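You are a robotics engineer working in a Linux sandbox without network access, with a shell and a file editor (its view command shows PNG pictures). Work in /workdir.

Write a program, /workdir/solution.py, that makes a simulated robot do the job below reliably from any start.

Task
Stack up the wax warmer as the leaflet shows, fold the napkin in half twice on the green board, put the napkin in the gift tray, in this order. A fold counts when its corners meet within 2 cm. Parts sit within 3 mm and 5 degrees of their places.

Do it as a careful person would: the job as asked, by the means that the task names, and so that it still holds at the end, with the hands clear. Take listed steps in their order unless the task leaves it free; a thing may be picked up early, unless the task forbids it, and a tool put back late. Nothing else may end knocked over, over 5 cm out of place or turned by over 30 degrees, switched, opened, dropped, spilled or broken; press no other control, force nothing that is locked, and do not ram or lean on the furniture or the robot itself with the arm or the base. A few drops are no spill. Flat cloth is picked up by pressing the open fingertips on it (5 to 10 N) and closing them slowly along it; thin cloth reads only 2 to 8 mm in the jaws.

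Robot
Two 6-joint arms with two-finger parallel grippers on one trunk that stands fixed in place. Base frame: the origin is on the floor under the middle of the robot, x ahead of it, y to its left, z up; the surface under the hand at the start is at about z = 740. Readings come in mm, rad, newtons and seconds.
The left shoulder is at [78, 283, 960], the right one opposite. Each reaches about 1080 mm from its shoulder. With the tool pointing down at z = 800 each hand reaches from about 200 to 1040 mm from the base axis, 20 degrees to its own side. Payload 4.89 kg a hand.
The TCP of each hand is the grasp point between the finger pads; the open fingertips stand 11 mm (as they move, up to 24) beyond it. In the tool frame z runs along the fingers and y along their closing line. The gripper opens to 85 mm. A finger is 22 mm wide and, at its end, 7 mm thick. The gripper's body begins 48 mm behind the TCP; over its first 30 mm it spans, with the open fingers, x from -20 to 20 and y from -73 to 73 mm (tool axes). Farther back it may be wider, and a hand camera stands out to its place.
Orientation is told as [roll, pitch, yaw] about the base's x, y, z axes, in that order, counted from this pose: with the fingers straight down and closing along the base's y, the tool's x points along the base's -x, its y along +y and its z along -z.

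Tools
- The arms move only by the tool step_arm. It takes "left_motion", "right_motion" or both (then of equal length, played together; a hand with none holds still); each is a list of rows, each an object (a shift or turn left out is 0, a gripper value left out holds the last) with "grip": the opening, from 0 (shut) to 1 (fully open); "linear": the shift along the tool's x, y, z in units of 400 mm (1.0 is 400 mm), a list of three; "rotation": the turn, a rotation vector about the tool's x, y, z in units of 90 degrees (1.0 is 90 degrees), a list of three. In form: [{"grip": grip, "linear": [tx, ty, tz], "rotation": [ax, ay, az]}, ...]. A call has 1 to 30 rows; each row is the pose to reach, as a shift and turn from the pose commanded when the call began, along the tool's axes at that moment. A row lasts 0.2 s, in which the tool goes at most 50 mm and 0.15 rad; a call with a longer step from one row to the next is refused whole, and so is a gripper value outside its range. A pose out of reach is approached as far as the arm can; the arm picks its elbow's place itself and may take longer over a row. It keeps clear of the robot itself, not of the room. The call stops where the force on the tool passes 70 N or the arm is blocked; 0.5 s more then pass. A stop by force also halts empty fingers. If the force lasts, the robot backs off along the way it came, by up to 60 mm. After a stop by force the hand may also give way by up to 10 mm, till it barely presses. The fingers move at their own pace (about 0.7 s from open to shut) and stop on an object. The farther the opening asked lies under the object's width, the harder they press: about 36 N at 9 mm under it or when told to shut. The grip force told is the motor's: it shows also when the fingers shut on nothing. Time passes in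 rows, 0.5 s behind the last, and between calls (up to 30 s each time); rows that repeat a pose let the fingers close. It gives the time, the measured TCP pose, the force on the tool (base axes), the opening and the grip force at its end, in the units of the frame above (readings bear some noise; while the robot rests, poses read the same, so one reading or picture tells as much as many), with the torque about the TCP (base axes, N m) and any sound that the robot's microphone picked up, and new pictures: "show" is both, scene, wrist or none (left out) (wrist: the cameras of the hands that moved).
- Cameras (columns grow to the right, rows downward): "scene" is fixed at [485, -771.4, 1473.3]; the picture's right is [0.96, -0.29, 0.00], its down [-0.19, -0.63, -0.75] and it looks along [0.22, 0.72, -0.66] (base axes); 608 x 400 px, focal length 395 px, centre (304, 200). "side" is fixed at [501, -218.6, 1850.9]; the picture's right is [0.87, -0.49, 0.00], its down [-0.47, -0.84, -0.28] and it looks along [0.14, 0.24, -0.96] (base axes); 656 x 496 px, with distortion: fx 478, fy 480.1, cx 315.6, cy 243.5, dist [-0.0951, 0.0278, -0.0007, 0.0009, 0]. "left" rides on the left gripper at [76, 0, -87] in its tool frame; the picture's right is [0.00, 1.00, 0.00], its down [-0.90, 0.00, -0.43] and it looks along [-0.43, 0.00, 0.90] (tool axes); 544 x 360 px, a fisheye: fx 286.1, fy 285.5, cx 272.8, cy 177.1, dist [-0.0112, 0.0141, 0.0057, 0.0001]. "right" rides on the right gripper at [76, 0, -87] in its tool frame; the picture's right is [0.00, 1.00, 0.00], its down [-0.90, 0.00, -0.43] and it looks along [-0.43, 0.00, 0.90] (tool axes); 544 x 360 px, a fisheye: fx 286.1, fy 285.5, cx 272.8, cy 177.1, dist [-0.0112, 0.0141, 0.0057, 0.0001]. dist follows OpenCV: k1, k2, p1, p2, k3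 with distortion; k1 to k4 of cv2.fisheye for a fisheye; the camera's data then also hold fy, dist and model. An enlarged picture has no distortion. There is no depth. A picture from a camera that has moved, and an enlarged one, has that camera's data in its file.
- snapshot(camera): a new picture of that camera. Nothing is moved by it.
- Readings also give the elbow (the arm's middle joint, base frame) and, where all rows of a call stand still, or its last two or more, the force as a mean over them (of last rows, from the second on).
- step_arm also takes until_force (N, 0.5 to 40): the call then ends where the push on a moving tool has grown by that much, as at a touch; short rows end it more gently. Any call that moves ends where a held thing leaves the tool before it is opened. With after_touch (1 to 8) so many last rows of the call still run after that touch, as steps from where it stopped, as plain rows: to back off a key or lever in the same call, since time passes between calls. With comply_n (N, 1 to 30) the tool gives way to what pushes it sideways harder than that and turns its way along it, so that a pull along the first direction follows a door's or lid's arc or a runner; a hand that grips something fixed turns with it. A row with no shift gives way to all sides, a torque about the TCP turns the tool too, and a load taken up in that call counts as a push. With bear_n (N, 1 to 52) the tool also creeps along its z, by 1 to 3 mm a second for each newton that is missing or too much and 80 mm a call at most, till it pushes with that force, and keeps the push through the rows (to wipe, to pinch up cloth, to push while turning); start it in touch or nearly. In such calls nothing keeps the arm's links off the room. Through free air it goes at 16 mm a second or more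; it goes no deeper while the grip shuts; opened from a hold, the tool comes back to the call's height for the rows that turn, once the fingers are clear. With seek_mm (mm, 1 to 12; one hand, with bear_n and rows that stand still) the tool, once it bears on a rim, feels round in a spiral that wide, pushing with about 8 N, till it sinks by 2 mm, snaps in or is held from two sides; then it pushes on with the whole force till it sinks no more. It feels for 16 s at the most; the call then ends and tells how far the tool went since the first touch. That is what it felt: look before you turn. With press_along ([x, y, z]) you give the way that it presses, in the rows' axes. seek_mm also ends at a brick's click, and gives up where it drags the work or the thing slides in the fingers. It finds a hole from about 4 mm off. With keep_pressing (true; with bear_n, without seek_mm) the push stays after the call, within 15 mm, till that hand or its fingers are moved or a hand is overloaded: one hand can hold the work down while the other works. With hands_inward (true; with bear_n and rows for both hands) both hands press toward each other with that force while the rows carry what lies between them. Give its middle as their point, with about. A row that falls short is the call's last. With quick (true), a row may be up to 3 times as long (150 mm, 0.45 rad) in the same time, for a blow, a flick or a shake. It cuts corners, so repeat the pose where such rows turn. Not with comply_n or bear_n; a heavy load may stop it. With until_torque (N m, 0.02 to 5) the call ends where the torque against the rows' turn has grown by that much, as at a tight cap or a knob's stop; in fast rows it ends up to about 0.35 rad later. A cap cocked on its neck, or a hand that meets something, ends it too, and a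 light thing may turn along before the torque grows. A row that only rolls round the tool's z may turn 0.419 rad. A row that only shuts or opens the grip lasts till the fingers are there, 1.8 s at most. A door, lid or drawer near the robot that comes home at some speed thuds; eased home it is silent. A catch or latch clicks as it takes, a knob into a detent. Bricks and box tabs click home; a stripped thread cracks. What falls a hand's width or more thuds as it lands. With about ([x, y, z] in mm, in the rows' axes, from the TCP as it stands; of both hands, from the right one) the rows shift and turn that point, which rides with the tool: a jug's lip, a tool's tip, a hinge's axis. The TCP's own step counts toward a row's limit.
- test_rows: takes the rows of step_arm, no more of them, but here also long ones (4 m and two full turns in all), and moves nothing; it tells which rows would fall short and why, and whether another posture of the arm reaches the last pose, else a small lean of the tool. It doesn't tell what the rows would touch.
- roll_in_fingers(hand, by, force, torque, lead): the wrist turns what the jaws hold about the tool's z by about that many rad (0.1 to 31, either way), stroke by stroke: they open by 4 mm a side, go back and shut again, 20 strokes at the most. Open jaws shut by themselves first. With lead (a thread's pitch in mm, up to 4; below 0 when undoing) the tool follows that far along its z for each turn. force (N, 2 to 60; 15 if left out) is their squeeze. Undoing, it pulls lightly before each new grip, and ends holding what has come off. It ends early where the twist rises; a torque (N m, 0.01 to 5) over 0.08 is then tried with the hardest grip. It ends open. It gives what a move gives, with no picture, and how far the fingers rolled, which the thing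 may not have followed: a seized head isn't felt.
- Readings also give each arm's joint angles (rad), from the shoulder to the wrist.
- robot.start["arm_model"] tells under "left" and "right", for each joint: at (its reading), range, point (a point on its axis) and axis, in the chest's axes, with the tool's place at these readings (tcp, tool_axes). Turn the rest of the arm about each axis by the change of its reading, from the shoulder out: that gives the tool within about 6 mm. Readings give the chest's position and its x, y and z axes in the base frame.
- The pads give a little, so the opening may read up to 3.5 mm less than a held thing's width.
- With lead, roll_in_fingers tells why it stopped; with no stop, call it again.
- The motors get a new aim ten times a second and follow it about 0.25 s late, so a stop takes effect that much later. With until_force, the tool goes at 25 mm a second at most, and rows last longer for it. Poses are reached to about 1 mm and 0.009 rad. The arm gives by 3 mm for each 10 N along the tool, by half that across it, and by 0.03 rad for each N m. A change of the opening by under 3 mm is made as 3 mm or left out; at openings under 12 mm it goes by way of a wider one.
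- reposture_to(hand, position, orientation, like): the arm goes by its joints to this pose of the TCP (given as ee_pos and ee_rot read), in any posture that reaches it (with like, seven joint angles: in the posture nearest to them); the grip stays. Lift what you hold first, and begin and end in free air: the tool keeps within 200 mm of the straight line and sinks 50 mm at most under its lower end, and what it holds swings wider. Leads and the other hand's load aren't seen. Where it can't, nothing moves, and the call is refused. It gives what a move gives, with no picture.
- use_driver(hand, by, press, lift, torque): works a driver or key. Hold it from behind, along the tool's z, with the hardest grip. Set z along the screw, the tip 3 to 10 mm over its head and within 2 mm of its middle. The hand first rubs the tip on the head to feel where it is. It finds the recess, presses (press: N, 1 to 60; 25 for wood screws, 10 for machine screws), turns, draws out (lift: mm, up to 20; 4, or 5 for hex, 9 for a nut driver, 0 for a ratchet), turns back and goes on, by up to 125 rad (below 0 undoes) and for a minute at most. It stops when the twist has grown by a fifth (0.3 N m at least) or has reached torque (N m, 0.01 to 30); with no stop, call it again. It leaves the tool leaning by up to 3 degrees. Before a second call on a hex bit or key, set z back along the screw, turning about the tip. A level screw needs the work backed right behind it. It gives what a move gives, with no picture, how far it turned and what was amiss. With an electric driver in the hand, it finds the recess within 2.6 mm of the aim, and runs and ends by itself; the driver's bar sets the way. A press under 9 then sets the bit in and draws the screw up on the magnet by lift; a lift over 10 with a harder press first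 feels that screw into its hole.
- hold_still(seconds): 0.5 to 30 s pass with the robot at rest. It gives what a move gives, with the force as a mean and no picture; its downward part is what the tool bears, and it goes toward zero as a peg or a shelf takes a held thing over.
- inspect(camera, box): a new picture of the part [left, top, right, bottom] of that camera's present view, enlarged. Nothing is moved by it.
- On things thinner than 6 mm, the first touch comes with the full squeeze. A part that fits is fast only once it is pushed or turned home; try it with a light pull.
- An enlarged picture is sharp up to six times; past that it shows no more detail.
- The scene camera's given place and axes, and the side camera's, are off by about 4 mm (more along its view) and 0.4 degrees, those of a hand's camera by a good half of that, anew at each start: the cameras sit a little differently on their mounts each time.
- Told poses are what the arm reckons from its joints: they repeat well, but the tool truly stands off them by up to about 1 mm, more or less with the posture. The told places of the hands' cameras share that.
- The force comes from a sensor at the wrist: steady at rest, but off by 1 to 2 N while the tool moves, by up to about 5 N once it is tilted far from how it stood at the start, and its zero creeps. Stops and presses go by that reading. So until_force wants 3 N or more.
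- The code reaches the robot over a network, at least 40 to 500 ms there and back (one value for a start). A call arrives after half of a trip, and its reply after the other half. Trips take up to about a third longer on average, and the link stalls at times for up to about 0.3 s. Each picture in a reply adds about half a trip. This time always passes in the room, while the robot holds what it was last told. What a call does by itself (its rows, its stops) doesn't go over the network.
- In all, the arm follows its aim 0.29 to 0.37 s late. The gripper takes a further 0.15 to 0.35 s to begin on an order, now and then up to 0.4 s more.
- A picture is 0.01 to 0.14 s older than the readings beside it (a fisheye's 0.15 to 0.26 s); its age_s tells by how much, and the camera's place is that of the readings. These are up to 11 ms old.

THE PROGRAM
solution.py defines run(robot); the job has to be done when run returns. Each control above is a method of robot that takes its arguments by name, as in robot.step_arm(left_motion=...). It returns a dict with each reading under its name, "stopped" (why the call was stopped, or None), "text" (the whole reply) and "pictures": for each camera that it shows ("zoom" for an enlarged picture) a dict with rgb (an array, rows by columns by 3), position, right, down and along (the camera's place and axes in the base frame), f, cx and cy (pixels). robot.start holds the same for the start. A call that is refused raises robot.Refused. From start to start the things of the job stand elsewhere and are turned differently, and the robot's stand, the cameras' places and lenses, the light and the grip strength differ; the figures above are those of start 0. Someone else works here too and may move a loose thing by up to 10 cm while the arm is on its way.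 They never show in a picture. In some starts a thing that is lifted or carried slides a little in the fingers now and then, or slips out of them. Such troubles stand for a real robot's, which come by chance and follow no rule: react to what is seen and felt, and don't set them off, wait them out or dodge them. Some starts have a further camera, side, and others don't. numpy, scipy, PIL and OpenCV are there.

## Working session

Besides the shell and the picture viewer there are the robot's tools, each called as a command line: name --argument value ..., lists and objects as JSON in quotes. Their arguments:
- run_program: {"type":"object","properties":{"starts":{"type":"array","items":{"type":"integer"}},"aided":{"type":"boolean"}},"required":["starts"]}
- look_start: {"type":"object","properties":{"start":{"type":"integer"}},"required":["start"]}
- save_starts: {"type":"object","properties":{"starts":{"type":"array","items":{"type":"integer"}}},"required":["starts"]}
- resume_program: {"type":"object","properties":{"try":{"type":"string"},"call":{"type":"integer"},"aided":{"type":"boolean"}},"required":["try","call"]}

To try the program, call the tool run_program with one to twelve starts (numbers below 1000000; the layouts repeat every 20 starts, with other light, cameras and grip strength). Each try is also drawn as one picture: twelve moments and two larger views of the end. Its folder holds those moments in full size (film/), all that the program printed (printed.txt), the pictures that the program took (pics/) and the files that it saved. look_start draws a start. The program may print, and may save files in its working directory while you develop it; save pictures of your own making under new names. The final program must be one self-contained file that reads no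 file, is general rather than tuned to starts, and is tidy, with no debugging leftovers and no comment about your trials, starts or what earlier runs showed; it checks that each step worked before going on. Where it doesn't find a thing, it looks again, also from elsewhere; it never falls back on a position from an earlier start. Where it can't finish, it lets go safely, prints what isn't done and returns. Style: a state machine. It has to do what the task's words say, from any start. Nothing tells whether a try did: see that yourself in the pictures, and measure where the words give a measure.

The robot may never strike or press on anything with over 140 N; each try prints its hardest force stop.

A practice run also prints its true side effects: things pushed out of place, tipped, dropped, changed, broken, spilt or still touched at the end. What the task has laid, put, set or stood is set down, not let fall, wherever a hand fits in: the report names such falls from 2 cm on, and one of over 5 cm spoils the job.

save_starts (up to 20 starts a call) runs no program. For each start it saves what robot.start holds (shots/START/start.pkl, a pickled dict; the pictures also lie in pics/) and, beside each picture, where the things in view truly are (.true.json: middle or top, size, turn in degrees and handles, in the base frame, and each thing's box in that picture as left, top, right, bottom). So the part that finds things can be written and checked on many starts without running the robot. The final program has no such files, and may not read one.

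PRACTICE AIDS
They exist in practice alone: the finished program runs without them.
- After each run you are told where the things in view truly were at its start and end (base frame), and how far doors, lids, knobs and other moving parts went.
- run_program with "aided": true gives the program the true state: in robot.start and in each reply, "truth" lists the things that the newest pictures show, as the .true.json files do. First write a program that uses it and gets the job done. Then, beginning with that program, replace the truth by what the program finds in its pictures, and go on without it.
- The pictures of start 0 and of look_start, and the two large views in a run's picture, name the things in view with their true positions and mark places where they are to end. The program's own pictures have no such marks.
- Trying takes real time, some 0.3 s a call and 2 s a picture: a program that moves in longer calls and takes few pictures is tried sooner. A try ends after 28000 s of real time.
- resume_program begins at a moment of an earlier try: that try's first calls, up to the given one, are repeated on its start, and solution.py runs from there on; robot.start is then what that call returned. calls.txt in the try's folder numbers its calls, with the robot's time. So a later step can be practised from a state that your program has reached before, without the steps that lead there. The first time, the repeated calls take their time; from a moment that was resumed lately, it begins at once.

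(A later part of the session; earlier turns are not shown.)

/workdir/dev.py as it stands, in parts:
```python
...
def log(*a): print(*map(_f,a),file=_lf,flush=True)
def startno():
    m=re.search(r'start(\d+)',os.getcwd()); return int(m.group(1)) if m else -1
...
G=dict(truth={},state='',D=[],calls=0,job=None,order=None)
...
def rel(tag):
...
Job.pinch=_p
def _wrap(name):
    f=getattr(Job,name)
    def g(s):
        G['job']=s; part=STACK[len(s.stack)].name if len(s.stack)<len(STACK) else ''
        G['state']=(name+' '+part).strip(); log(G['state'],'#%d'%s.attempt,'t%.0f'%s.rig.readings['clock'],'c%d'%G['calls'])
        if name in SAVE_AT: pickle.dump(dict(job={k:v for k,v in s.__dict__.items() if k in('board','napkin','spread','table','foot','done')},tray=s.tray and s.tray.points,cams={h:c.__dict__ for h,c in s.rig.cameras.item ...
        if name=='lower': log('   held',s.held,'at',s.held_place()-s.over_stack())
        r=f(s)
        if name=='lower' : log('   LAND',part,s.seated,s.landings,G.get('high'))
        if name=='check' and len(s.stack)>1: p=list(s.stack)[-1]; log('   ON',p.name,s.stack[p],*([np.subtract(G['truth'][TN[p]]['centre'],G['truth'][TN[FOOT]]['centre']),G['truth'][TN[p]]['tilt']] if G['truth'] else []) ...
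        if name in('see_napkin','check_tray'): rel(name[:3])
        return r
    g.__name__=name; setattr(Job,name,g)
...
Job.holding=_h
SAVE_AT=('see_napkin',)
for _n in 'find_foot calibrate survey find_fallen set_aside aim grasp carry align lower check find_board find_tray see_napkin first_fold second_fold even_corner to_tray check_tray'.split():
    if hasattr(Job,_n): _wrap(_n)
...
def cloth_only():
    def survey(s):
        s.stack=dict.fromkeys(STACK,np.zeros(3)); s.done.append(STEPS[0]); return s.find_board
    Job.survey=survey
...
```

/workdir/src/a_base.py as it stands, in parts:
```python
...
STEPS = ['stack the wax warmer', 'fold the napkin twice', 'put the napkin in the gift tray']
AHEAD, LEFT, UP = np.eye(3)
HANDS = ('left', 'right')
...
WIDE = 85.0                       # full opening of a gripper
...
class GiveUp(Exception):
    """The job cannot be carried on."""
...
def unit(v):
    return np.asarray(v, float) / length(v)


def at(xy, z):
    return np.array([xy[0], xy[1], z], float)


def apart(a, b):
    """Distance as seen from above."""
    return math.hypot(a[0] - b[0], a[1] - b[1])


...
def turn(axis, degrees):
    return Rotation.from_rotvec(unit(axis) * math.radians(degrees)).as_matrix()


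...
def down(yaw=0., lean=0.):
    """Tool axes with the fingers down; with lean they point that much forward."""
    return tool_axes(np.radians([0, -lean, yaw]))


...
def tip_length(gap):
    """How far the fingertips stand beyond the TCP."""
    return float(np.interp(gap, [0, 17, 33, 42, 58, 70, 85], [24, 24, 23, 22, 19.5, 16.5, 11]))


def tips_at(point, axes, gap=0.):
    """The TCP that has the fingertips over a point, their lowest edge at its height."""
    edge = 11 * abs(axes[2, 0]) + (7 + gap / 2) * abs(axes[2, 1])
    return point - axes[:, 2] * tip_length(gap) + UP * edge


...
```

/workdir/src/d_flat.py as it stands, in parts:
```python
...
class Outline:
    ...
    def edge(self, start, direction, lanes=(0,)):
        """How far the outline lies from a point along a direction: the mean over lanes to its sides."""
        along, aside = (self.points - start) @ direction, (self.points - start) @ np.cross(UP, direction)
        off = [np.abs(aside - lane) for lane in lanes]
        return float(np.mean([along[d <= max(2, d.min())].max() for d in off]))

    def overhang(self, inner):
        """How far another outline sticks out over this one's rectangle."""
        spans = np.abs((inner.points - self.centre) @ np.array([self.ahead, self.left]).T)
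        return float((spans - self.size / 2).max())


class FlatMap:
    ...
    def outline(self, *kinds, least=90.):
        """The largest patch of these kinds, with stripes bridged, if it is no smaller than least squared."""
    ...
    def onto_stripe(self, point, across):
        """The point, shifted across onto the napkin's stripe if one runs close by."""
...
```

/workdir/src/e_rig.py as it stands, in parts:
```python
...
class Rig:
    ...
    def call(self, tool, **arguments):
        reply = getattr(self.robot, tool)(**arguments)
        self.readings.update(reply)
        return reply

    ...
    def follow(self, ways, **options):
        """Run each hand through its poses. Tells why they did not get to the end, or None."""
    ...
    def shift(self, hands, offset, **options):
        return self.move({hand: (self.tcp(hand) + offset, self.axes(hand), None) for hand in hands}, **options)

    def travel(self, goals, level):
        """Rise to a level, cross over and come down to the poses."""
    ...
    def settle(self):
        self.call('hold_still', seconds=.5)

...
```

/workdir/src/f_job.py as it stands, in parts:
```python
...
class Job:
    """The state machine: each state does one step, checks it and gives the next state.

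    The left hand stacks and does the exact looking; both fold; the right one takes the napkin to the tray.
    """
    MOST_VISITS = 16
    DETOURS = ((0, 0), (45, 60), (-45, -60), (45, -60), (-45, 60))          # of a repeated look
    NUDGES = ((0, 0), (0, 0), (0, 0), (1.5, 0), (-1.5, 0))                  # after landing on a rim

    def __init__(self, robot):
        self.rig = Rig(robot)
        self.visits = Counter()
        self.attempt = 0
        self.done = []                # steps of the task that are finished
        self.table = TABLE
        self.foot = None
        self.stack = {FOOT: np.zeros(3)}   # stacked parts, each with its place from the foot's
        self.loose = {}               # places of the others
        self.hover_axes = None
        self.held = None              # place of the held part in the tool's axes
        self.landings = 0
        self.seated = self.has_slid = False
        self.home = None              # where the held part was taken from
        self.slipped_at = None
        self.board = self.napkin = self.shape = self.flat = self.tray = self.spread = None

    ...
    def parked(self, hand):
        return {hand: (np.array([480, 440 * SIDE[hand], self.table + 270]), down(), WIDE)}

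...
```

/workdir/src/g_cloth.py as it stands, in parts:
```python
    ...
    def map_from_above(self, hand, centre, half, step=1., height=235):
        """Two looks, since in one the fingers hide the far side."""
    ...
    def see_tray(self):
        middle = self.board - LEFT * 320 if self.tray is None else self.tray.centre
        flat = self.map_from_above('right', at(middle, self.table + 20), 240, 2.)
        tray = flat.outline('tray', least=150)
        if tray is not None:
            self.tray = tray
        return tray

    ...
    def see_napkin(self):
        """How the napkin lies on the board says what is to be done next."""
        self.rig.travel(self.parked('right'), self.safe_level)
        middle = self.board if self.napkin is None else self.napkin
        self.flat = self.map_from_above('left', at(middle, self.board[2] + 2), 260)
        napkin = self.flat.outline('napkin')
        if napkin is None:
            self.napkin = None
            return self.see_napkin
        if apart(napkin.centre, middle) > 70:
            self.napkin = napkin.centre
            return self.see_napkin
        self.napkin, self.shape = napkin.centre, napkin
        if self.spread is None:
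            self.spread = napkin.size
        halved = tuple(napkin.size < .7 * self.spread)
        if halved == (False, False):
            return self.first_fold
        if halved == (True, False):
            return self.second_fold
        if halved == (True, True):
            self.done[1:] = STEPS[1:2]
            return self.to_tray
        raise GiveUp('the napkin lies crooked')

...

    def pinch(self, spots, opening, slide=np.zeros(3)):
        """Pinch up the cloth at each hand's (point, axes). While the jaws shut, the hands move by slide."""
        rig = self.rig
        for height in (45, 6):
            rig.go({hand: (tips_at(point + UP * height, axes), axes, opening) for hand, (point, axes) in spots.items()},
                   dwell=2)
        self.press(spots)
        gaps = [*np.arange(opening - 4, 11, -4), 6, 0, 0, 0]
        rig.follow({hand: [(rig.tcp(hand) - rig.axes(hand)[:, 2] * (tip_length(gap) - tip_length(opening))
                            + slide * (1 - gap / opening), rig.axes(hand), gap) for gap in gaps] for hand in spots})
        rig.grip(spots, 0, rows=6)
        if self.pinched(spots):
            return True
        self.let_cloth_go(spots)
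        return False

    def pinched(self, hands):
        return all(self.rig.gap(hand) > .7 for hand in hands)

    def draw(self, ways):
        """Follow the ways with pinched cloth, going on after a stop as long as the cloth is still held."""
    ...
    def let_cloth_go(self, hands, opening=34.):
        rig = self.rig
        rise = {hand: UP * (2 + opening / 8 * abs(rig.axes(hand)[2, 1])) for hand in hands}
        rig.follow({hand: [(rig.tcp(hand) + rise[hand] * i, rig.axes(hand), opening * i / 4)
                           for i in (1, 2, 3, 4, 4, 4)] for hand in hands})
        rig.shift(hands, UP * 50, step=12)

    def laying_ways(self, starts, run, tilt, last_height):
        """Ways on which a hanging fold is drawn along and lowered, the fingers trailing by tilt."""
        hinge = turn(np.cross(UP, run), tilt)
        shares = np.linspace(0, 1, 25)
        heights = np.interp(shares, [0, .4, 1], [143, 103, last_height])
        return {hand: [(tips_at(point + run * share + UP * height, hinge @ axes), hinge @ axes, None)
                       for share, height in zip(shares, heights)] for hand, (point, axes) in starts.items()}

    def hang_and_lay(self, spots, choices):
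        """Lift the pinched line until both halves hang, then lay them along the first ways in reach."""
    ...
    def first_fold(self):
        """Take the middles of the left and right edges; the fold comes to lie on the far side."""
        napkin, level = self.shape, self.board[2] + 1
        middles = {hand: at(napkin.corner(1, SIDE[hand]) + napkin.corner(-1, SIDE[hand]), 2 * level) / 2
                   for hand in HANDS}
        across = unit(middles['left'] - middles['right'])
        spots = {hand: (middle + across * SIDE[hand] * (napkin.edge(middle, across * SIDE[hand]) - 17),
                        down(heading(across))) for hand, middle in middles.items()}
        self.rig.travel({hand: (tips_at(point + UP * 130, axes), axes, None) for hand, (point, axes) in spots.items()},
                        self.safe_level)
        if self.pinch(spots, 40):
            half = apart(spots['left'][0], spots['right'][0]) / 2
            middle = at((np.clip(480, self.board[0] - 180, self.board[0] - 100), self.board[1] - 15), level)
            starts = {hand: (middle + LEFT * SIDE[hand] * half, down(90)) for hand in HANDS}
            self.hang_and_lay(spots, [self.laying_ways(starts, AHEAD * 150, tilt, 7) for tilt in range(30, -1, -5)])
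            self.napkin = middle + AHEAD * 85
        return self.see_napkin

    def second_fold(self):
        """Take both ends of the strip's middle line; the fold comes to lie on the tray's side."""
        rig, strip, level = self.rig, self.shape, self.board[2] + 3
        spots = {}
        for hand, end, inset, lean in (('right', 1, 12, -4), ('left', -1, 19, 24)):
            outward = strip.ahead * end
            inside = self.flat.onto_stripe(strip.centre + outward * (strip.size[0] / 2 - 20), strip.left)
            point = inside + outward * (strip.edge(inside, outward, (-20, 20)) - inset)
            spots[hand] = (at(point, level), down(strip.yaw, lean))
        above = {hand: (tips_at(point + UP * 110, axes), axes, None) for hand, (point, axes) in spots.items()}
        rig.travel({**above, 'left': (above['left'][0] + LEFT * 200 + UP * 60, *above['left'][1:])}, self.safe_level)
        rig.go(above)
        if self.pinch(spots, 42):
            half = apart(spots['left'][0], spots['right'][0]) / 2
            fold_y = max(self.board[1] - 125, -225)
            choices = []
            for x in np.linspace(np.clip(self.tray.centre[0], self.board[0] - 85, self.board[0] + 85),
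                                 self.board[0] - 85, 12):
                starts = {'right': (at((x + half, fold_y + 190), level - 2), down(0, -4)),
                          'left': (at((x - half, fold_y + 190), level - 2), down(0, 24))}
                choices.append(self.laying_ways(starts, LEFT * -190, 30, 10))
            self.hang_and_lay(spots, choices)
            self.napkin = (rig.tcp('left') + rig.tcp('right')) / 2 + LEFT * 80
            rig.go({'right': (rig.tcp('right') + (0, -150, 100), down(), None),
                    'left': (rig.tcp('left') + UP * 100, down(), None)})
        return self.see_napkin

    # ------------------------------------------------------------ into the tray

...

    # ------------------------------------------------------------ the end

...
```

```bash
cd /workdir; cp -r src src_ctx6; python3 - <<'E'
s=open('src/g_cloth.py').read()
a=s.index("    # ------------------------------------------------------------ into the tray"); b=s.index("    # ------------------------------------------------------------ the end")
new='''    def smooth(self, napkin, floor):
        """Stroke the springy folds flat with the shut fingers, which also draws the upper layers even."""
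        rig, axes = self.rig, down(napkin.yaw)
        meeting = at(napkin.centre + napkin.ahead * napkin.edge(napkin.centre, napkin.ahead, (-40, -30))
                     - napkin.left * napkin.edge(napkin.centre, -napkin.left, (30, 40)), floor)
        rig.travel({'right': (tips_at(meeting + UP * 110, axes), axes, 0)}, self.safe_level)
        for stroke in self.STROKES:
            start, end = (meeting + napkin.ahead * x + napkin.left * y for x, y in stroke)
            way = np.linspace(start + UP * 35, end + UP * 2, 12)
            rig.go({'right': (tips_at(way[0], axes), axes, 0)}, dwell=1)
            rig.follow({'right': [(tips_at(point, axes), axes, None) for point in (*way, way[-1], way[-1])]})
            rig.shift(['right'], UP * 45, step=9)
        rig.grip(['right'], WIDE)

    def smooth_on_board(self):
        self.rig.travel(self.parked('left'), self.safe_level)
        self.smooth(self.shape, self.board[2])
        self.smoothed = True
        return self.see_napkin

    # ------------------------------------------------------------ into the tray

    def scoop(self):
        """Slide one finger under the second fold and shut the jaws on all four layers."""
        rig, napkin, opening, roll = self.rig, self.shape, 30, 50
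        axes = turn(napkin.ahead, roll) @ down(napkin.yaw)
        fold = at(napkin.centre - napkin.left * napkin.edge(napkin.centre, -napkin.left, (-10, 0, 10)), self.board[2])
        outside = fold + napkin.left * (opening / 2 * math.cos(math.radians(roll)) - 16)
        rig.travel({'right': (tips_at(outside + UP * 90, axes, opening), axes, opening)}, self.safe_level)
        rig.go({'right': (tips_at(outside + UP * 8, axes, opening), axes, opening)}, dwell=2)
        rig.shift(['right'], -UP * 14, step=3, until_force=3)
        rig.settle()
        rig.shift(['right'], UP * .6, dwell=1)
        rig.shift(['right'], napkin.left * 38, step=5, dwell=2)
        rig.follow({'right': [(rig.tcp('right'), axes, gap) for gap in closing(opening)]})
        rig.grip(['right'], 0)
        return self.pinched(['right'])

    def slip_off(self):
        self.rig.grip(['right'], 22)
        self.rig.shift(['right'], -self.rig.axes('right')[:, 2] * 50, step=8)

    def to_tray(self):
        """Draw the napkin by its second fold over the tray's rim, so that it trails flat behind."""
        rig, napkin = self.rig, self.shape
        rig.travel(self.parked('left'), self.safe_level)
        if not self.see_tray():
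            return self.to_tray
        self.smoothed = False
        if not self.scoop():
            self.slip_off()
            return self.see_napkin
        grip = rig.tcp('right') + rig.axes('right')[:, 2] * tip_length(0)
        goal = at(self.tray.centre - self.tray.left * 62, self.table + 25)
        distance, way = apart(grip, goal), []
        for share in np.linspace(0, 1, int(distance / 9) + 1)[1:]:
            height = np.interp(share * distance, [0, 40, distance - 60, distance],
                               [grip[2], self.table + 56, self.table + 56, goal[2]])
            axes = turn(UP, napkin.yaw + (self.tray.yaw - napkin.yaw) * share) @ turn(AHEAD, 50 - 15 * share) @ down()
            tips = at(grip + (goal - grip) * (min(1, 2 * share), share, 0), height)
            way.append((tips - axes[:, 2] * tip_length(0), axes, None))
        self.draw({'right': way})
        self.slip_off()
        return self.check_tray

    def check_tray(self):
        self.rig.grip(['right'], WIDE)
        flat = self.map_from_above('right', at(self.tray.centre, self.table + 10), 260)
        napkin, tray = flat.outline('napkin'), flat.outline('tray', least=150)
        if napkin is None or tray is None:
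            return self.check_tray
        if tray.overhang(napkin) > 0:
            raise GiveUp('the napkin is not wholly in the tray')
        if not self.smoothed:
            self.smooth(napkin, self.table + 5)
            self.smoothed = True
            return self.check_tray
        self.done.append(STEPS[2])
        return None

'''
s=s[:a]+new+s[b:]
s=s.replace("""            self.done[1:] = STEPS[1:2]
            return self.to_tray
""","""            self.done[1:] = STEPS[1:2]
            return self.to_tray if self.smoothed else self.smooth_on_board
""")
s=s.replace("""        gaps = [*np.arange(opening - 4, 11, -4), 6, 0, 0, 0]
        rig.follow({hand: [(rig.tcp(hand) - rig.axes(hand)[:, 2] * (tip_length(gap) - tip_length(opening))
                            + slide * (1 - gap / opening), rig.axes(hand), gap) for gap in gaps] for hand in spots})
""","""        rig.follow({hand: [(rig.tcp(hand) - rig.axes(hand)[:, 2] * (tip_length(gap) - tip_length(opening)),
                            rig.axes(hand), gap) for gap in closing(opening)] for hand in spots})
""").replace('''def pinch(self, spots, opening, slide=np.zeros(3)):
        """Pinch up the cloth at each hand's (point, axes). While the jaws shut, the hands move by slide."""''','''def pinch(self, spots, opening):
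        """Pinch up the cloth at each hand's (point, axes)."""''')
s=s.replace("""        across = unit(middles['left'] - middles['right'])
""","""        across = unit(middles['left'] - middles['right'])
        middles = {hand: middles[hand] + napkin.ahead * shift for hand, shift in zip(HANDS, (2.3, .5))}
""")
s=s.replace("fold_y = max(self.board[1] - 125, -225)","fold_y = self.tray.centre[1] + 250")
open('src/g_cloth.py','w').write(s)
s=open('src/a_base.py').read()
s=s.replace('''def tips_at(''','''def closing(opening):
    """Openings, row by row, with which the jaws shut slowly on cloth."""
    return [*np.arange(opening - 4, 11, -4), 6, 0, 0, 0]


def tips_at(''')
open('src/a_base.py','w').write(s)
s=open('src/f_job.py').read()
s=s.replace("""# after landing on a rim
""","""# after landing on a rim
    STROKES = (((-38, 130), (-8, 130)), ((-11, 22), (-11, 0)), ((-11, 50), (-11, 10)))   # from where the folds meet
""").replace("self.seated = self.has_slid = False","self.seated = self.has_slid = self.smoothed = False")
open('src/f_job.py','w').write(s)
s=open('dev.py').read()
s=s.replace("second_fold even_corner","second_fold smooth_on_board even_corner").replace("def _wrap(name):","""if hasattr(Job,'scoop'):
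    _scoop=Job.scoop
    def _sc(s):
        r=_scoop(s); log('GAP',s.rig.gap('right'))
        if G['truth']: s.rig.call('snapshot',camera='right'); rel('x')
        return r
    Job.scoop=_sc
def _wrap(name):""").replace("if name in SAVE_AT: pickle.dump(dict(job={k:v for k,v in s.__dict__.items() if k in('board','napkin','spread','table','foot','done')}","if name in SAVE_AT: pickle.dump(dict(job={k:v for k,v in s.__dict__.items() if k in('board','napkin','spread','table','foot','done','smoothed')}").replace("SAVE_AT=('see_napkin',)","SAVE_AT=('see_napkin','check_tray')")
open('dev.py','w').write(s)
E
cat > cl.sh <<'E'
#!/bin/bash
for d in $(ls -d /workdir/runs/* | sort -V | tail -$1); do echo -n "${d##*_start} "; grep -E "VAR|F1|GAP|REL |STOP|Error" $d/log.txt | sed -E 's/REL //; s/VAR [0-9]//; s/   STOP.*/STOP/; s/(\.[0-9])0/\1/g; s/\) \(/)(/g; s/ max /=/; s/GAP /g/; s/see //' | tr '\n' '|' | tr -d "'" | cut -c1-${2:-330}; echo; done | grep .
E
cat > solution.py <<'E'
import glob
exec(''.join(open(f).read() for f in sorted(glob.glob('/workdir/src/*.py'))))
exec(open('/workdir/dev.py').read())
Job.MOST_VISITS=6
cloth_only()
E
```

```text
(no output)
```

run_program --starts '[1000,1001,1003,1005,1006,1008,1010,1012]' --aided true

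```text
start 1000: the program ran to its end; ended at 349 s after 183 calls; force stops 0; side effects: none; picture: runs/042_start1000/film.png
truly, at the start (base frame, mm): warmer foot middle [702.0, 433.0, 750.0], turned 111.0 degrees; tealight cup middle [564.0, 177.0, 749.0], turned 138.0 degrees; tealight middle [778.0, 253.0, 756.0], turned -109.0 degrees; warmer sleeve middle [638.0, 257.0, 775.0], turned 92.0 degrees; copper collar middle [695.0, 149.0, 749.0], turned 168.0 degrees; melting dish middle [902.0, 403.0, 750.0], turned 56.0 degrees; wax tart middle [555.0, 357.0, 748.0], turned -51.0 degrees; pierced dome middle [906.0, 193.0, 760.0], turned -110.0 degrees; napkin middle [685.0, -92.0, 744.0], its own corners [[536.0, 50.0, 745.0], [542.0, -231.0, 745.0], [826.0, -229.0, 745.0], [819.0, 52.0, 745.0]], 100% lying open; green board top [710.0, -70.0, 744.0], turned -90.0 degrees; gift tray top [711.0, -386.0, 745.0], turned -88.0 degrees; gift tray middle [711.0, -386.0, 751.0], turned -88.0 degrees
truly, at the end (base frame, mm): warmer foot middle [703.0, 433.0, 750.0], turned 111.0 degrees; tealight cup middle [564.0, 177.0, 749.0], turned 138.0 degrees; tealight middle [778.0, 253.0, 756.0], turned -109.0 degrees; warmer sleeve middle [638.0, 257.0, 775.0], turned 92.0 degrees; copper collar middle [695.0, 149.0, 749.0], turned 168.0 degrees; melting dish middle [902.0, 403.0, 750.0], turned 56.0 degrees; wax tart middle [555.0, 357.0, 748.0], turned -51.0 degrees; pierced dome middle [906.0, 193.0, 760.0], turned -110.0 degrees; napkin middle [717.0, -398.0, 748.0], its own corners [[650.0, -323.0, 748.0], [655.0, -325.0, 746.0], [663.0, -323.0, 747.0], [659.0, -323.0, 747.0]], 27% lying open; green board top [710.0, -70.0, 744.0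], turned -90.0 degrees; gift tray top [712.0, -389.0, 745.0], turned -89.0 degrees; gift tray middle [712.0, -389.0, 751.0], turned -89.0 degrees; wax tablet middle [705.0, 670.0, 789.0], turned -82.0 degrees; folded class t-shirt middle [752.0, 677.0, 771.0], turned -89.0 degrees; folded class t-shirt middle [744.0, 669.0, 750.0], turned -91.0 degrees
Done: stack the wax warmer
Done: fold the napkin twice
Done: put the napkin in the gift tray

start 1001: the program ran to its end; ended at 391 s after 222 calls; force stops 0; side effects: none; picture: runs/042_start1001/film.png
truly, at the start (base frame, mm): warmer foot middle [736.0, 329.0, 750.0], turned 72.0 degrees; tealight cup middle [767.0, 620.0, 749.0], turned 41.0 degrees; tealight middle [591.0, 537.0, 756.0], turned -24.0 degrees; warmer sleeve middle [611.0, 356.0, 775.0], turned 21.0 degrees; copper collar middle [894.0, 340.0, 749.0], turned 63.0 degrees; melting dish middle [899.0, 557.0, 750.0], turned 68.0 degrees; wax tart middle [640.0, 441.0, 748.0], turned -170.0 degrees; pierced dome middle [812.0, 477.0, 760.0], turned 91.0 degrees; napkin middle [730.0, 75.0, 744.0], its own corners [[581.0, 217.0, 745.0], [587.0, -64.0, 745.0], [871.0, -62.0, 745.0], [864.0, 219.0, 745.0]], 100% lying open; green board top [710.0, 80.0, 744.0], turned -90.0 degrees; gift tray top [674.0, -235.0, 745.0], turned -93.0 degrees; gift tray middle [674.0, -235.0, 751.0], turned -93.0 degrees
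truly, at the end (base frame, mm): warmer foot middle [778.0, 395.0, 750.0], turned 69.0 degrees; tealight cup middle [767.0, 620.0, 749.0], turned 41.0 degrees; tealight middle [591.0, 537.0, 756.0], turned -24.0 degrees; warmer sleeve middle [611.0, 356.0, 775.0], turned 21.0 degrees; copper collar middle [894.0, 340.0, 749.0], turned 63.0 degrees; melting dish middle [899.0, 557.0, 750.0], turned 68.0 degrees; wax tart middle [640.0, 441.0, 748.0], turned -170.0 degrees; pierced dome middle [812.0, 477.0, 760.0], turned 91.0 degrees; napkin middle [686.0, -238.0, 748.0], its own corners [[625.0, -160.0, 748.0], [614.0, -175.0, 746.0], [638.0, -160.0, 746.0], [634.0, -159.0, 747.0]], 28% lying open; green board top [710.0, 80.0, 744.0], turned -90.0 degrees; gift tray top [674.0, -235.0, 745.0], turned -93.0 degrees; gift tray middle [674.0, -235.0, 751.0], turned -93.0 degrees
Done: stack the wax warmer
Done: fold the napkin twice
Done: put the napkin in the gift tray

start 1003: the program ran to its end; ended at 357 s after 184 calls; force stops 0; side effects: none; picture: runs/042_start1003/film.png
truly, at the start (base frame, mm): warmer foot middle [571.0, 376.0, 750.0], turned 90.0 degrees; tealight cup middle [702.0, 510.0, 749.0], turned -157.0 degrees; tealight middle [561.0, 591.0, 756.0], turned 104.0 degrees; warmer sleeve middle [860.0, 506.0, 775.0], turned -115.0 degrees; copper collar middle [678.0, 359.0, 749.0], turned -174.0 degrees; melting dish middle [797.0, 358.0, 750.0], turned -168.0 degrees; wax tart middle [631.0, 508.0, 748.0], turned -3.0 degrees; pierced dome middle [765.0, 609.0, 760.0], turned 167.0 degrees; napkin middle [693.0, 104.0, 744.0], its own corners [[541.0, 243.0, 745.0], [553.0, -38.0, 745.0], [837.0, -30.0, 745.0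], [824.0, 251.0, 745.0]], 100% lying open; green board top [710.0, 80.0, 744.0], turned -90.0 degrees; gift tray top [722.0, -231.0, 745.0], turned -90.0 degrees; gift tray middle [722.0, -231.0, 751.0], turned -90.0 degrees
truly, at the end (base frame, mm): warmer foot middle [571.0, 376.0, 750.0], turned 90.0 degrees; tealight cup middle [702.0, 510.0, 749.0], turned -157.0 degrees; tealight middle [561.0, 591.0, 756.0], turned 104.0 degrees; warmer sleeve middle [860.0, 506.0, 775.0], turned -115.0 degrees; copper collar middle [678.0, 359.0, 749.0], turned -174.0 degrees; melting dish middle [797.0, 358.0, 750.0], turned -168.0 degrees; wax tart middle [631.0, 508.0, 748.0], turned -3.0 degrees; pierced dome middle [765.0, 609.0, 760.0], turned 167.0 degrees; napkin middle [725.0, -250.0, 748.0], its own corners [[661.0, -175.0, 748.0], [665.0, -175.0, 746.0], [672.0, -175.0, 747.0], [672.0, -173.0, 748.0]], 27% lying open; green board top [710.0, 80.0, 744.0], turned -90.0 degrees; gift tray top [723.0, -237.0, 745.0], turned -90.0 degrees; gift tray middle [723.0, -237.0, 751.0], turned -90.0 degrees
Done: stack the wax warmer
Done: fold the napkin twice
Done: put the napkin in the gift tray

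start 1005: the program ran to its end; ended at 341 s after 184 calls; force stops 0; side effects: none; picture: runs/042_start1005/film.png
truly, at the start (base frame, mm): warmer foot middle [593.0, 191.0, 750.0], turned -23.0 degrees; tealight cup middle [488.0, 136.0, 749.0], turned 76.0 degrees; tealight middle [547.0, 314.0, 756.0], turned 45.0 degrees; warmer sleeve middle [652.0, 431.0, 775.0], turned 28.0 degrees; copper collar middle [773.0, 224.0, 749.0], turned -44.0 degrees; melting dish middle [819.0, 115.0, 750.0], turned -3.0 degrees; wax tart middle [730.0, 115.0, 748.0], turned -89.0 degrees; pierced dome middle [810.0, 401.0, 760.0], turned -162.0 degrees; napkin middle [630.0, -131.0, 744.0], its own corners [[488.0, 18.0, 745.0], [481.0, -263.0, 745.0], [764.0, -275.0, 745.0], [771.0, 6.0, 745.0]], 100% lying open; green board top [660.0, -120.0, 744.0], turned -90.0 degrees; gift tray top [609.0, -428.0, 745.0], turned -96.0 degrees; gift tray middle [609.0, -428.0, 751.0], turned -96.0 degrees
truly, at the end (base frame, mm): warmer foot middle [593.0, 191.0, 750.0], turned -23.0 degrees; tealight cup middle [488.0, 136.0, 749.0], turned 76.0 degrees; tealight middle [547.0, 314.0, 756.0], turned 45.0 degrees; warmer sleeve middle [652.0, 431.0, 775.0], turned 28.0 degrees; copper collar middle [773.0, 224.0, 749.0], turned -44.0 degrees; melting dish middle [819.0, 115.0, 750.0], turned -3.0 degrees; wax tart middle [730.0, 115.0, 748.0], turned -89.0 degrees; pierced dome middle [810.0, 401.0, 760.0], turned -162.0 degrees; napkin middle [610.0, -438.0, 748.0], its own corners [[546.0, -362.0, 748.0], [555.0, -361.0, 746.0], [559.0, -361.0, 746.0], [555.0, -362.0, 748.0]], 28% lying open; green board top [660.0, -120.0, 744.0], turned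 -90.0 degrees; gift tray top [609.0, -429.0, 745.0], turned -96.0 degrees; gift tray middle [609.0, -429.0, 751.0], turned -96.0 degrees; folded class t-shirt middle [702.0, 627.0, 771.0], turned -89.0 degrees; folded class t-shirt middle [694.0, 619.0, 750.0], turned -91.0 degrees
Done: stack the wax warmer
Done: fold the napkin twice
Done: put the napkin in the gift tray

start 1006: the program ran to its end; ended at 348 s after 183 calls; force stops 0; side effects: none; picture: runs/042_start1006/film.png
truly, at the start (base frame, mm): warmer foot middle [709.0, 308.0, 750.0], turned -37.0 degrees; tealight cup middle [599.0, 502.0, 749.0], turned -176.0 degrees; tealight middle [584.0, 269.0, 756.0], turned 93.0 degrees; warmer sleeve middle [700.0, 556.0, 775.0], turned -8.0 degrees; copper collar middle [850.0, 349.0, 749.0], turned -26.0 degrees; melting dish middle [605.0, 421.0, 750.0], turned -99.0 degrees; wax tart middle [778.0, 411.0, 748.0], turned 89.0 degrees; pierced dome middle [831.0, 536.0, 760.0], turned 85.0 degrees; napkin middle [736.0, 24.0, 744.0], its own corners [[586.0, 165.0, 745.0], [594.0, -116.0, 745.0], [878.0, -112.0, 745.0], [869.0, 169.0, 745.0]], 100% lying open; green board top [710.0, 30.0, 744.0], turned -90.0 degrees; gift tray top [684.0, -283.0, 745.0], turned -83.0 degrees; gift tray middle [684.0, -283.0, 751.0], turned -83.0 degrees; wax tablet middle [705.0, 770.0, 789.0], turned -82.0 degrees; folded class t-shirt middle [752.0, 777.0, 771.0], turned -89.0 degrees; folded class t-shirt middle [744.0, 769.0, 750.0], turned -91.0 degrees
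truly, at the end (base frame, mm): warmer foot middle [709.0, 307.0, 750.0], turned -37.0 degrees; tealight cup middle [599.0, 502.0, 749.0], turned -176.0 degrees; tealight middle [584.0, 269.0, 756.0], turned 93.0 degrees; warmer sleeve middle [700.0, 556.0, 775.0], turned -8.0 degrees; copper collar middle [850.0, 349.0, 749.0], turned -26.0 degrees; melting dish middle [605.0, 421.0, 750.0], turned -99.0 degrees; wax tart middle [778.0, 411.0, 748.0], turned 89.0 degrees; pierced dome middle [831.0, 536.0, 760.0], turned 85.0 degrees; napkin middle [691.0, -298.0, 748.0], its own corners [[614.0, -232.0, 748.0], [621.0, -233.0, 746.0], [628.0, -230.0, 747.0], [623.0, -233.0, 747.0]], 27% lying open; green board top [710.0, 30.0, 744.0], turned -90.0 degrees; gift tray top [685.0, -286.0, 745.0], turned -83.0 degrees; gift tray middle [685.0, -286.0, 751.0], turned -83.0 degrees
Done: stack the wax warmer
Done: fold the napkin twice
Done: put the napkin in the gift tray

start 1008: the program ran to its end; ended at 345 s after 183 calls; force stops 0; side effects: none; picture: runs/042_start1008/film.png
truly, at the start (base frame, mm): warmer foot middle [685.0, 350.0, 750.0], turned -18.0 degrees; tealight cup middle [679.0, 475.0, 749.0], turned -101.0 degrees; tealight middle [918.0, 488.0, 756.0], turned -168.0 degrees; warmer sleeve middle [579.0, 553.0, 775.0], turned -18.0 degrees; copper collar middle [809.0, 359.0, 749.0], turned -105.0 degrees; melting dish middle [906.0, 330.0, 750.0], turned -62.0 degrees; wax tart middle [562.0, 473.0, 748.0], turned -94.0 degrees; pierced dome middle [768.0, 543.0, 760.0], turned 84.0 degrees; napkin middle [699.0, 84.0, 744.0], its own corners [[570.0, 245.0, 745.0], [539.0, -35.0, 745.0], [820.0, -71.0,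 745.0], [851.0, 209.0, 745.0]], 100% lying open; green board top [710.0, 80.0, 744.0], turned -90.0 degrees; gift tray top [734.0, -233.0, 745.0], turned -85.0 degrees; gift tray middle [734.0, -233.0, 751.0], turned -85.0 degrees
truly, at the end (base frame, mm): warmer foot middle [685.0, 350.0, 750.0], turned -18.0 degrees; tealight cup middle [679.0, 475.0, 749.0], turned -101.0 degrees; tealight middle [918.0, 488.0, 756.0], turned -168.0 degrees; warmer sleeve middle [579.0, 553.0, 775.0], turned -18.0 degrees; copper collar middle [809.0, 359.0, 749.0], turned -105.0 degrees; melting dish middle [906.0, 330.0, 750.0], turned -62.0 degrees; wax tart middle [562.0, 473.0, 748.0], turned -94.0 degrees; pierced dome middle [768.0, 543.0, 760.0], turned 84.0 degrees; napkin middle [741.0, -245.0, 748.0], its own corners [[671.0, -175.0, 748.0], [665.0, -189.0, 746.0], [668.0, -187.0, 746.0], [678.0, -175.0, 748.0]], 29% lying open; green board top [710.0, 80.0, 744.0], turned -90.0 degrees; gift tray top [735.0, -235.0, 745.0], turned -86.0 degrees; gift tray middle [735.0, -235.0, 751.0], turned -86.0 degrees
Done: stack the wax warmer
Done: fold the napkin twice
Done: put the napkin in the gift tray

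start 1010: the program ran to its end; ended at 357 s after 197 calls; force stops 0; side effects: none; picture: runs/042_start1010/film.png
truly, at the start (base frame, mm): warmer foot middle [633.0, 242.0, 750.0], turned 112.0 degrees; tealight cup middle [524.0, 439.0, 749.0], turned -129.0 degrees; tealight middle [470.0, 275.0, 756.0], turned 38.0 degrees; warmer sleeve middle [775.0, 291.0, 775.0], turned -74.0 degrees; copper collar middle [683.0, 357.0, 749.0], turned -85.0 degrees; melting dish middle [802.0, 190.0, 750.0], turned 80.0 degrees; wax tart middle [647.0, 528.0, 748.0], turned 32.0 degrees; pierced dome middle [782.0, 395.0, 760.0], turned -149.0 degrees; napkin middle [598.0, -9.0, 744.0], its own corners [[453.0, 138.0, 745.0], [451.0, -144.0, 745.0], [735.0, -151.0, 745.0], [736.0, 131.0, 745.0]], 100% lying open; green board top [610.0, -20.0, 744.0], turned -90.0 degrees; gift tray top [586.0, -322.0, 745.0], turned -87.0 degrees; gift tray middle [586.0, -322.0, 751.0], turned -87.0 degrees
truly, at the end (base frame, mm): warmer foot middle [634.0, 242.0, 750.0], turned 112.0 degrees; tealight cup middle [524.0, 439.0, 749.0], turned -129.0 degrees; tealight middle [470.0, 275.0, 756.0], turned 38.0 degrees; warmer sleeve middle [775.0, 291.0, 775.0], turned -74.0 degrees; copper collar middle [683.0, 357.0, 749.0], turned -85.0 degrees; melting dish middle [802.0, 190.0, 750.0], turned 80.0 degrees; wax tart middle [647.0, 528.0, 748.0], turned 32.0 degrees; pierced dome middle [782.0, 395.0, 760.0], turned -149.0 degrees; napkin middle [587.0, -329.0, 748.0], its own corners [[512.0, -262.0, 748.0], [517.0, -266.0, 746.0], [525.0, -261.0, 747.0], [520.0, -261.0, 747.0]], 28% lying open; green board top [610.0, -20.0, 744.0], turned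 -90.0 degrees; gift tray top [586.0, -322.0, 745.0], turned -87.0 degrees; gift tray middle [586.0, -322.0, 751.0], turned -87.0 degrees; wax tablet middle [605.0, 720.0, 789.0], turned -82.0 degrees; folded class t-shirt middle [652.0, 727.0, 771.0], turned -89.0 degrees; folded class t-shirt middle [644.0, 719.0, 750.0], turned -91.0 degrees
Done: stack the wax warmer
Done: fold the napkin twice
Done: put the napkin in the gift tray

start 1012: the program ran to its end; ended at 348 s after 183 calls; force stops 0; side effects: none; picture: runs/042_start1012/film.png
truly, at the start (base frame, mm): warmer foot middle [753.0, 316.0, 750.0], turned -11.0 degrees; tealight cup middle [577.0, 472.0, 749.0], turned -13.0 degrees; tealight middle [592.0, 550.0, 756.0], turned -22.0 degrees; warmer sleeve middle [672.0, 428.0, 775.0], turned -22.0 degrees; copper collar middle [880.0, 329.0, 749.0], turned 47.0 degrees; melting dish middle [677.0, 591.0, 750.0], turned -117.0 degrees; wax tart middle [750.0, 411.0, 748.0], turned -24.0 degrees; pierced dome middle [873.0, 442.0, 760.0], turned 123.0 degrees; napkin middle [704.0, 66.0, 744.0], its own corners [[553.0, 207.0, 745.0], [563.0, -75.0, 745.0], [846.0, -70.0, 745.0], [836.0, 212.0, 745.0]], 100% lying open; green board top [710.0, 80.0, 744.0], turned -90.0 degrees; gift tray top [772.0, -232.0, 745.0], turned -85.0 degrees; wax tablet middle [705.0, 820.0, 789.0], turned -82.0 degrees; gift tray middle [772.0, -232.0, 751.0], turned -85.0 degrees
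truly, at the end (base frame, mm): warmer foot middle [753.0, 316.0, 750.0], turned -11.0 degrees; tealight cup middle [577.0, 472.0, 749.0], turned -13.0 degrees; tealight middle [592.0, 550.0, 756.0], turned -22.0 degrees; warmer sleeve middle [672.0, 428.0, 775.0], turned -22.0 degrees; copper collar middle [880.0, 329.0, 749.0], turned 47.0 degrees; melting dish middle [677.0, 591.0, 750.0], turned -117.0 degrees; wax tart middle [750.0, 411.0, 748.0], turned -24.0 degrees; pierced dome middle [873.0, 442.0, 760.0], turned 123.0 degrees; napkin middle [778.0, -240.0, 748.0], its own corners [[705.0, -172.0, 748.0], [704.0, -179.0, 746.0], [712.0, -176.0, 747.0], [713.0, -171.0, 748.0]], 27% lying open; green board top [710.0, 80.0, 744.0], turned -90.0 degrees; gift tray top [772.0, -233.0, 745.0], turned -85.0 degrees; gift tray middle [772.0, -233.0, 751.0], turned -85.0 degrees
Done: stack the wax warmer
Done: fold the napkin twice
Done: put the napkin in the gift tray
```

```bash
cd /workdir; ./cl.sh 8
```

```text
1000 g1.9 1.9|F1 (-5,2)(-1,3)|g2.4 2.7|(-11,-2)(8,-4)(-2,-15)=19|(-9,-1)(4,-1)(-6,-10)=13|g10.5|x (-9,-1)(4,0)(-6,-10)=14|che (-9,0)(4,0)(-4,-2)=13|che (-9,0)(4,0)(-4,-2)=13|
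1001 g2.1 2.1|F1 (-5,3)(-1,3)|g2.5 6.5|(-12,-4)(10,-3)(-6,-23)=26|(-9,-2)(5,-1)(-16,-19)=28|g2.1|x (-9,0)(5,-1)(-16,-19)=28|che (-9,-1)(4,-1)(-20,-16)=28|che (-9,-1)(4,-1)(-20,-16)=28|
1003 g2.1 2.1|F1 (-4,3)(-1,3)|g2.3 2.3|(-11,-2)(7,-5)(-2,-15)=18|(-8,-1)(3,-1)(-7,-10)=13|g10.4|x (-9,-2)(2,-1)(-7,-10)=13|che (-11,-2)(0,-2)(-7,-2)=11|che (-11,-2)(0,-2)(-7,-2)=11|
1005 g2.0 2.0|F1 (-8,2)(0,2)|g5.2 6.8|(-11,-1)(9,-2)(4,-9)=20|(-9,0)(4,1)(-2,-5)=13|g11.2|x (-10,-1)(4,1)(-2,-5)=14|che (-9,0)(4,1)(0,1)=13|che (-9,0)(4,1)(0,1)=13|
1006 g2.0 2.0|F1 (-5,3)(-1,3)|g2.3 4.3|(-10,-1)(9,-3)(-2,-14)=19|(-9,-1)(4,-1)(-7,-10)=14|g9.9|x (-8,0)(6,0)(-5,-9)=14|che (-9,1)(5,3)(-2,0)=14|che (-9,1)(5,3)(-2,0)=14|
1008 g2.0 2.0|F1 (-8,2)(-1,1)|g3.5 11.7|(-9,0)(-8,-19)(-13,-27)=30|(-7,-2)(-13,-15)(-18,-22)=28|g2.3|x (-9,1)(-12,-15)(-17,-22)=28|che (-7,0)(-10,-12)(-13,-14)=19|che (-7,0)(-10,-12)(-13,-14)=19|
1010 g1.9 1.9|F1 (-5,3)(-4,3)|g5.2 5.5|(-9,-1)(10,-3)(0,-14)=19|(-9,-1)(6,-1)(-4,-10)=15|g2.4|x (-8,-1)(7,-2)(-4,-11)=15|che (-8,-1)(5,0)(-3,-5)=13|che (-8,-1)(5,0)(-3,-5)=13|
1012 g2.0 2.0|F1 (-3,2)(-1,3)|g2.0 5.0|(-12,0)(-1,-12)(-10,-18)=21|(-7,2)(-2,-7)(-11,-13)=17|g3.6|x (-8,2)(-3,-8)(-12,-14)=18|che (-8,-1)(-1,-5)(-9,-8)=12|che (-8,-1)(-1,-5)(-9,-8)=12|
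```

```bash
cd /workdir; for n in 010 011 012 013 014 018 020 021 022 023 024 028; do d=$(ls -d runs/${n}_* 2>/dev/null | head -1); [ -n "$d" ] && echo "$n: $(grep -E "dict\(" $d/solution.py | tr -d ' ' | sed 's/dict//g' | tr '\n' ' ' | cut -c1-330)"; done; sed -n 92,100p cloth.py | cut -c1-260
```

```text
010: P=[(fi=15,ni=15,ft=0,nt=-30,op=40,F=7),(fi=12,ni=12,ft=8,nt=-22,op=50,F=9),(fi=15,ni=20,ft=0,nt=-38,op=50,F=7)][v%3];log(P) 
011: P=[(at=[710,-180],yaw=0,op=45,H=150),(at=[710,-180],yaw=0,op=45,H=60),(at=[710,-172],yaw=90,op=45,H=150)][v%3];log(P) 
012: P=[(at=[710,-180],yaw=0,op=45,H=150),(at=[710,-180],yaw=0,op=45,H=60),(at=[710,-172],yaw=90,op=45,H=150)][v%3];log(P) 
013: P=[(at=[710,-180],yaw=0,op=45,H=150),(at=[710,-180],yaw=0,op=45,H=60),(at=[710,-172],yaw=90,op=45,H=150)][v%3];log(P) 
014: P=(n1=0,fi=22,ni=22,t=15,op=40,F=7,bias=0,a2=[0,30][v%2],cin=10,cop=45,csh=[0,1][v%2],a3=[30,0][v%2]);log(P) 
018: P=(b1=5,fi=5,ni=18,t=33,op=36,F=7,b2=0,ten=0,a2=0,cin=8,cop=45,a3=0,ft=0,fy=0) P.update([(),(fi=0),(fi=-4,ft=-10),(b1=0,fy=90,fi=11,op=36,t=38),(b1=0,F=22,fi=13),(b1=0,fy=40,fi=6,op=40,t=38)][v]);log(P) 
020: P=(b1=0,fi=27,ni=18,t=28,op=40,F=7,b2=0,ten=0,a2=0,end=0) P.update([(),(end=3),(op=56),(fi=36,t=32)][v]);log(P) 
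021: P=(b1=0,fi=4,ni=10,t=26,ft=0,op=40,F=7,ten=0,a2=0,end=0,st=1) P.update([(),(fi=7),(fi=1,t=14,ft=-10),(st=0.5)][v]);log(P) 
022: P=(b1=0,fi=4,ni=12,t=20,ft=-5,op=40,F=7,ten=0,a1=45,a2=45,a3=0,end=0,st=1,dh=-5,ci=9,cop=45,cz=2,cd=1,cs=70,cl=130) P.update([(),(a1=30,a2=30,a3=30),(a1=45,a2=30,cd=-1),(a1=30,a2=45,a3=30,cd=-1)][v]);log(P) 
023: P=(b1=0,fi=8,ni=12,t=20,ft=-5,op=40,F=7,ten=0,a1=80,an=40,af=0,end=0,st=1,ci=20,cop=36,cs=70,cl=130,mode='A',dz=55) P.update([(),(mode='C',an=30,af=30),(an=30,af=-20,ci=30,cop=46),(mode='C',a1=60,ci=28,cop=46)][v]);log(P) 
024: P=(b1=0,fi=9,ni=12,t=20,ft=-5,op=40,F=7,a1=30,an=0,af=35,end=0,st=1,ci=22,cop=42,dz=50,dy=14,L=190,a3=0) P.update([(),(af=0,a3=30),(dy=0,af=45,an=25,a3=30),(af=25,an=-15,dy=17)][v]);log(P) 
028: 
def fold2(g,B,P,order):
    fh,nh='right','left'
    g.move(nh,B+[-120,0,220],ori(0,10)); look(g,nh,'strip')
    C=corners(g)[order]; log('F1',np.round(C[1]-C[0])[:2],np.round(C[3]-C[2])[:2])
    l=(C[0]+C[1])/2; r=(C[2]+C[3])/2; ey=unit((l-r)*[1,1,0]); ex=np.cross(ey,up); yaw=math.degrees(math.atan2(ex[1],ex[0]))
    m=(l+r)/2+ex*68; m[2]=746; e0,e1,s0,s1=scan(g,nh,m,ex,yaw); g.move(nh,m+[-60,250,170],ori(0)); s0+=P['dy']; s1+=P['dy']; t=P['t']
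    G={nh:m+ex*(e0+P['fi']+11*math.cos(math.radians(t)))+ey*s0*P['st'],fh:m+ex*(e1-P['ni'])+ey*s1*P['st']}; Rs={fh:ori(yaw,P['ft']),nh:ori(yaw,-t)}
    g.both({h:tcp(G[h]+up*160+ey*(SG[h]*200 if h==nh else 0),Rs[h]) for h in G})
    g.guard(g.both({h:tcp(G[h]+up*110,Rs[h])[:2]+(P['op']/85,) for h in G}))
```

```bash
cd /workdir; cat > exp5.py <<'E'
V_=startno()//20%len(VARIANTS); SEQ=list(VARIANTS[V_]); log('VAR',V_)
def second_fold(self):
    rig, strip, level = self.rig, self.shape, self.board[2] + 3
    P=dict(off=0,op=42,dy=0,ni=19,fi=12,F=7); P.update(SEQ.pop(0) if len(SEQ)>1 else SEQ[0]); log('GAP',*['%s%s'%kv for kv in P.items() if kv[0] in SHOW])
    spots = {}
    for hand, end, inset, lean in (('right', 1, P['fi'], -4), ('left', -1, P['ni'], 24)):
        outward = strip.ahead * end
        inside = self.flat.onto_stripe(strip.centre + strip.left*P['off'] + outward * (strip.size[0] / 2 - 20), strip.left)
        point = inside + outward * (strip.edge(inside, outward, (-20, 20)) - inset) + strip.left*P['dy']*(end<0)
        spots[hand] = (at(point, level), down(strip.yaw, lean))
    above = {hand: (tips_at(point + UP * 110, axes), axes, None) for hand, (point, axes) in spots.items()}
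    rig.travel({**above, 'left': (above['left'][0] + LEFT * 200 + UP * 60, *above['left'][1:])}, self.safe_level)
    rig.go(above)
    if self.pinch(spots, P['op']):
        if P['off']:
            self.let_cloth_go(spots,P['op']); rig.go({'right': (rig.tcp('right') + (0, -150, 100), down(), None), 'left': (rig.tcp('left') + UP * 100, down(), None)})
            return self.see_napkin
        half = apart(spots['left'][0], spots['right'][0]) / 2
        fold_y = self.tray.centre[1] + 250
        choices = []
        for x in np.linspace(np.clip(self.tray.centre[0], self.board[0] - 85, self.board[0] + 85), self.board[0] - 85, 12):
            starts = {'right': (at((x + half, fold_y + 190), level - 2), down(0, -4)), 'left': (at((x - half, fold_y + 190), level - 2), down(0, 24))}
            choices.append(self.laying_ways(starts, LEFT * -190, 30, 10))
        self.hang_and_lay(spots, choices)
        self.napkin = (rig.tcp('left') + rig.tcp('right')) / 2 + LEFT * 80
    rig.go({'right': (rig.tcp('right') + (0, -150, 100), down(), None), 'left': (rig.tcp('left') + UP * 100, down(), None)})
    return self.see_napkin
Job.second_fold=second_fold; _wrap('second_fold')
def smooth_on_board(s): return None
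Job.smooth_on_board=smooth_on_board
E
cat > solution.py <<'E'
import glob
exec(''.join(open(f).read() for f in sorted(glob.glob('/workdir/src/*.py'))))
exec(open('/workdir/dev.py').read())
SHOW=('op',)
VARIANTS=[[dict(op=24)],[dict(op=50)]]
exec(open('/workdir/exp5.py').read())
Job.MOST_VISITS=6
cloth_only()
E
```

```text
(no output)
```

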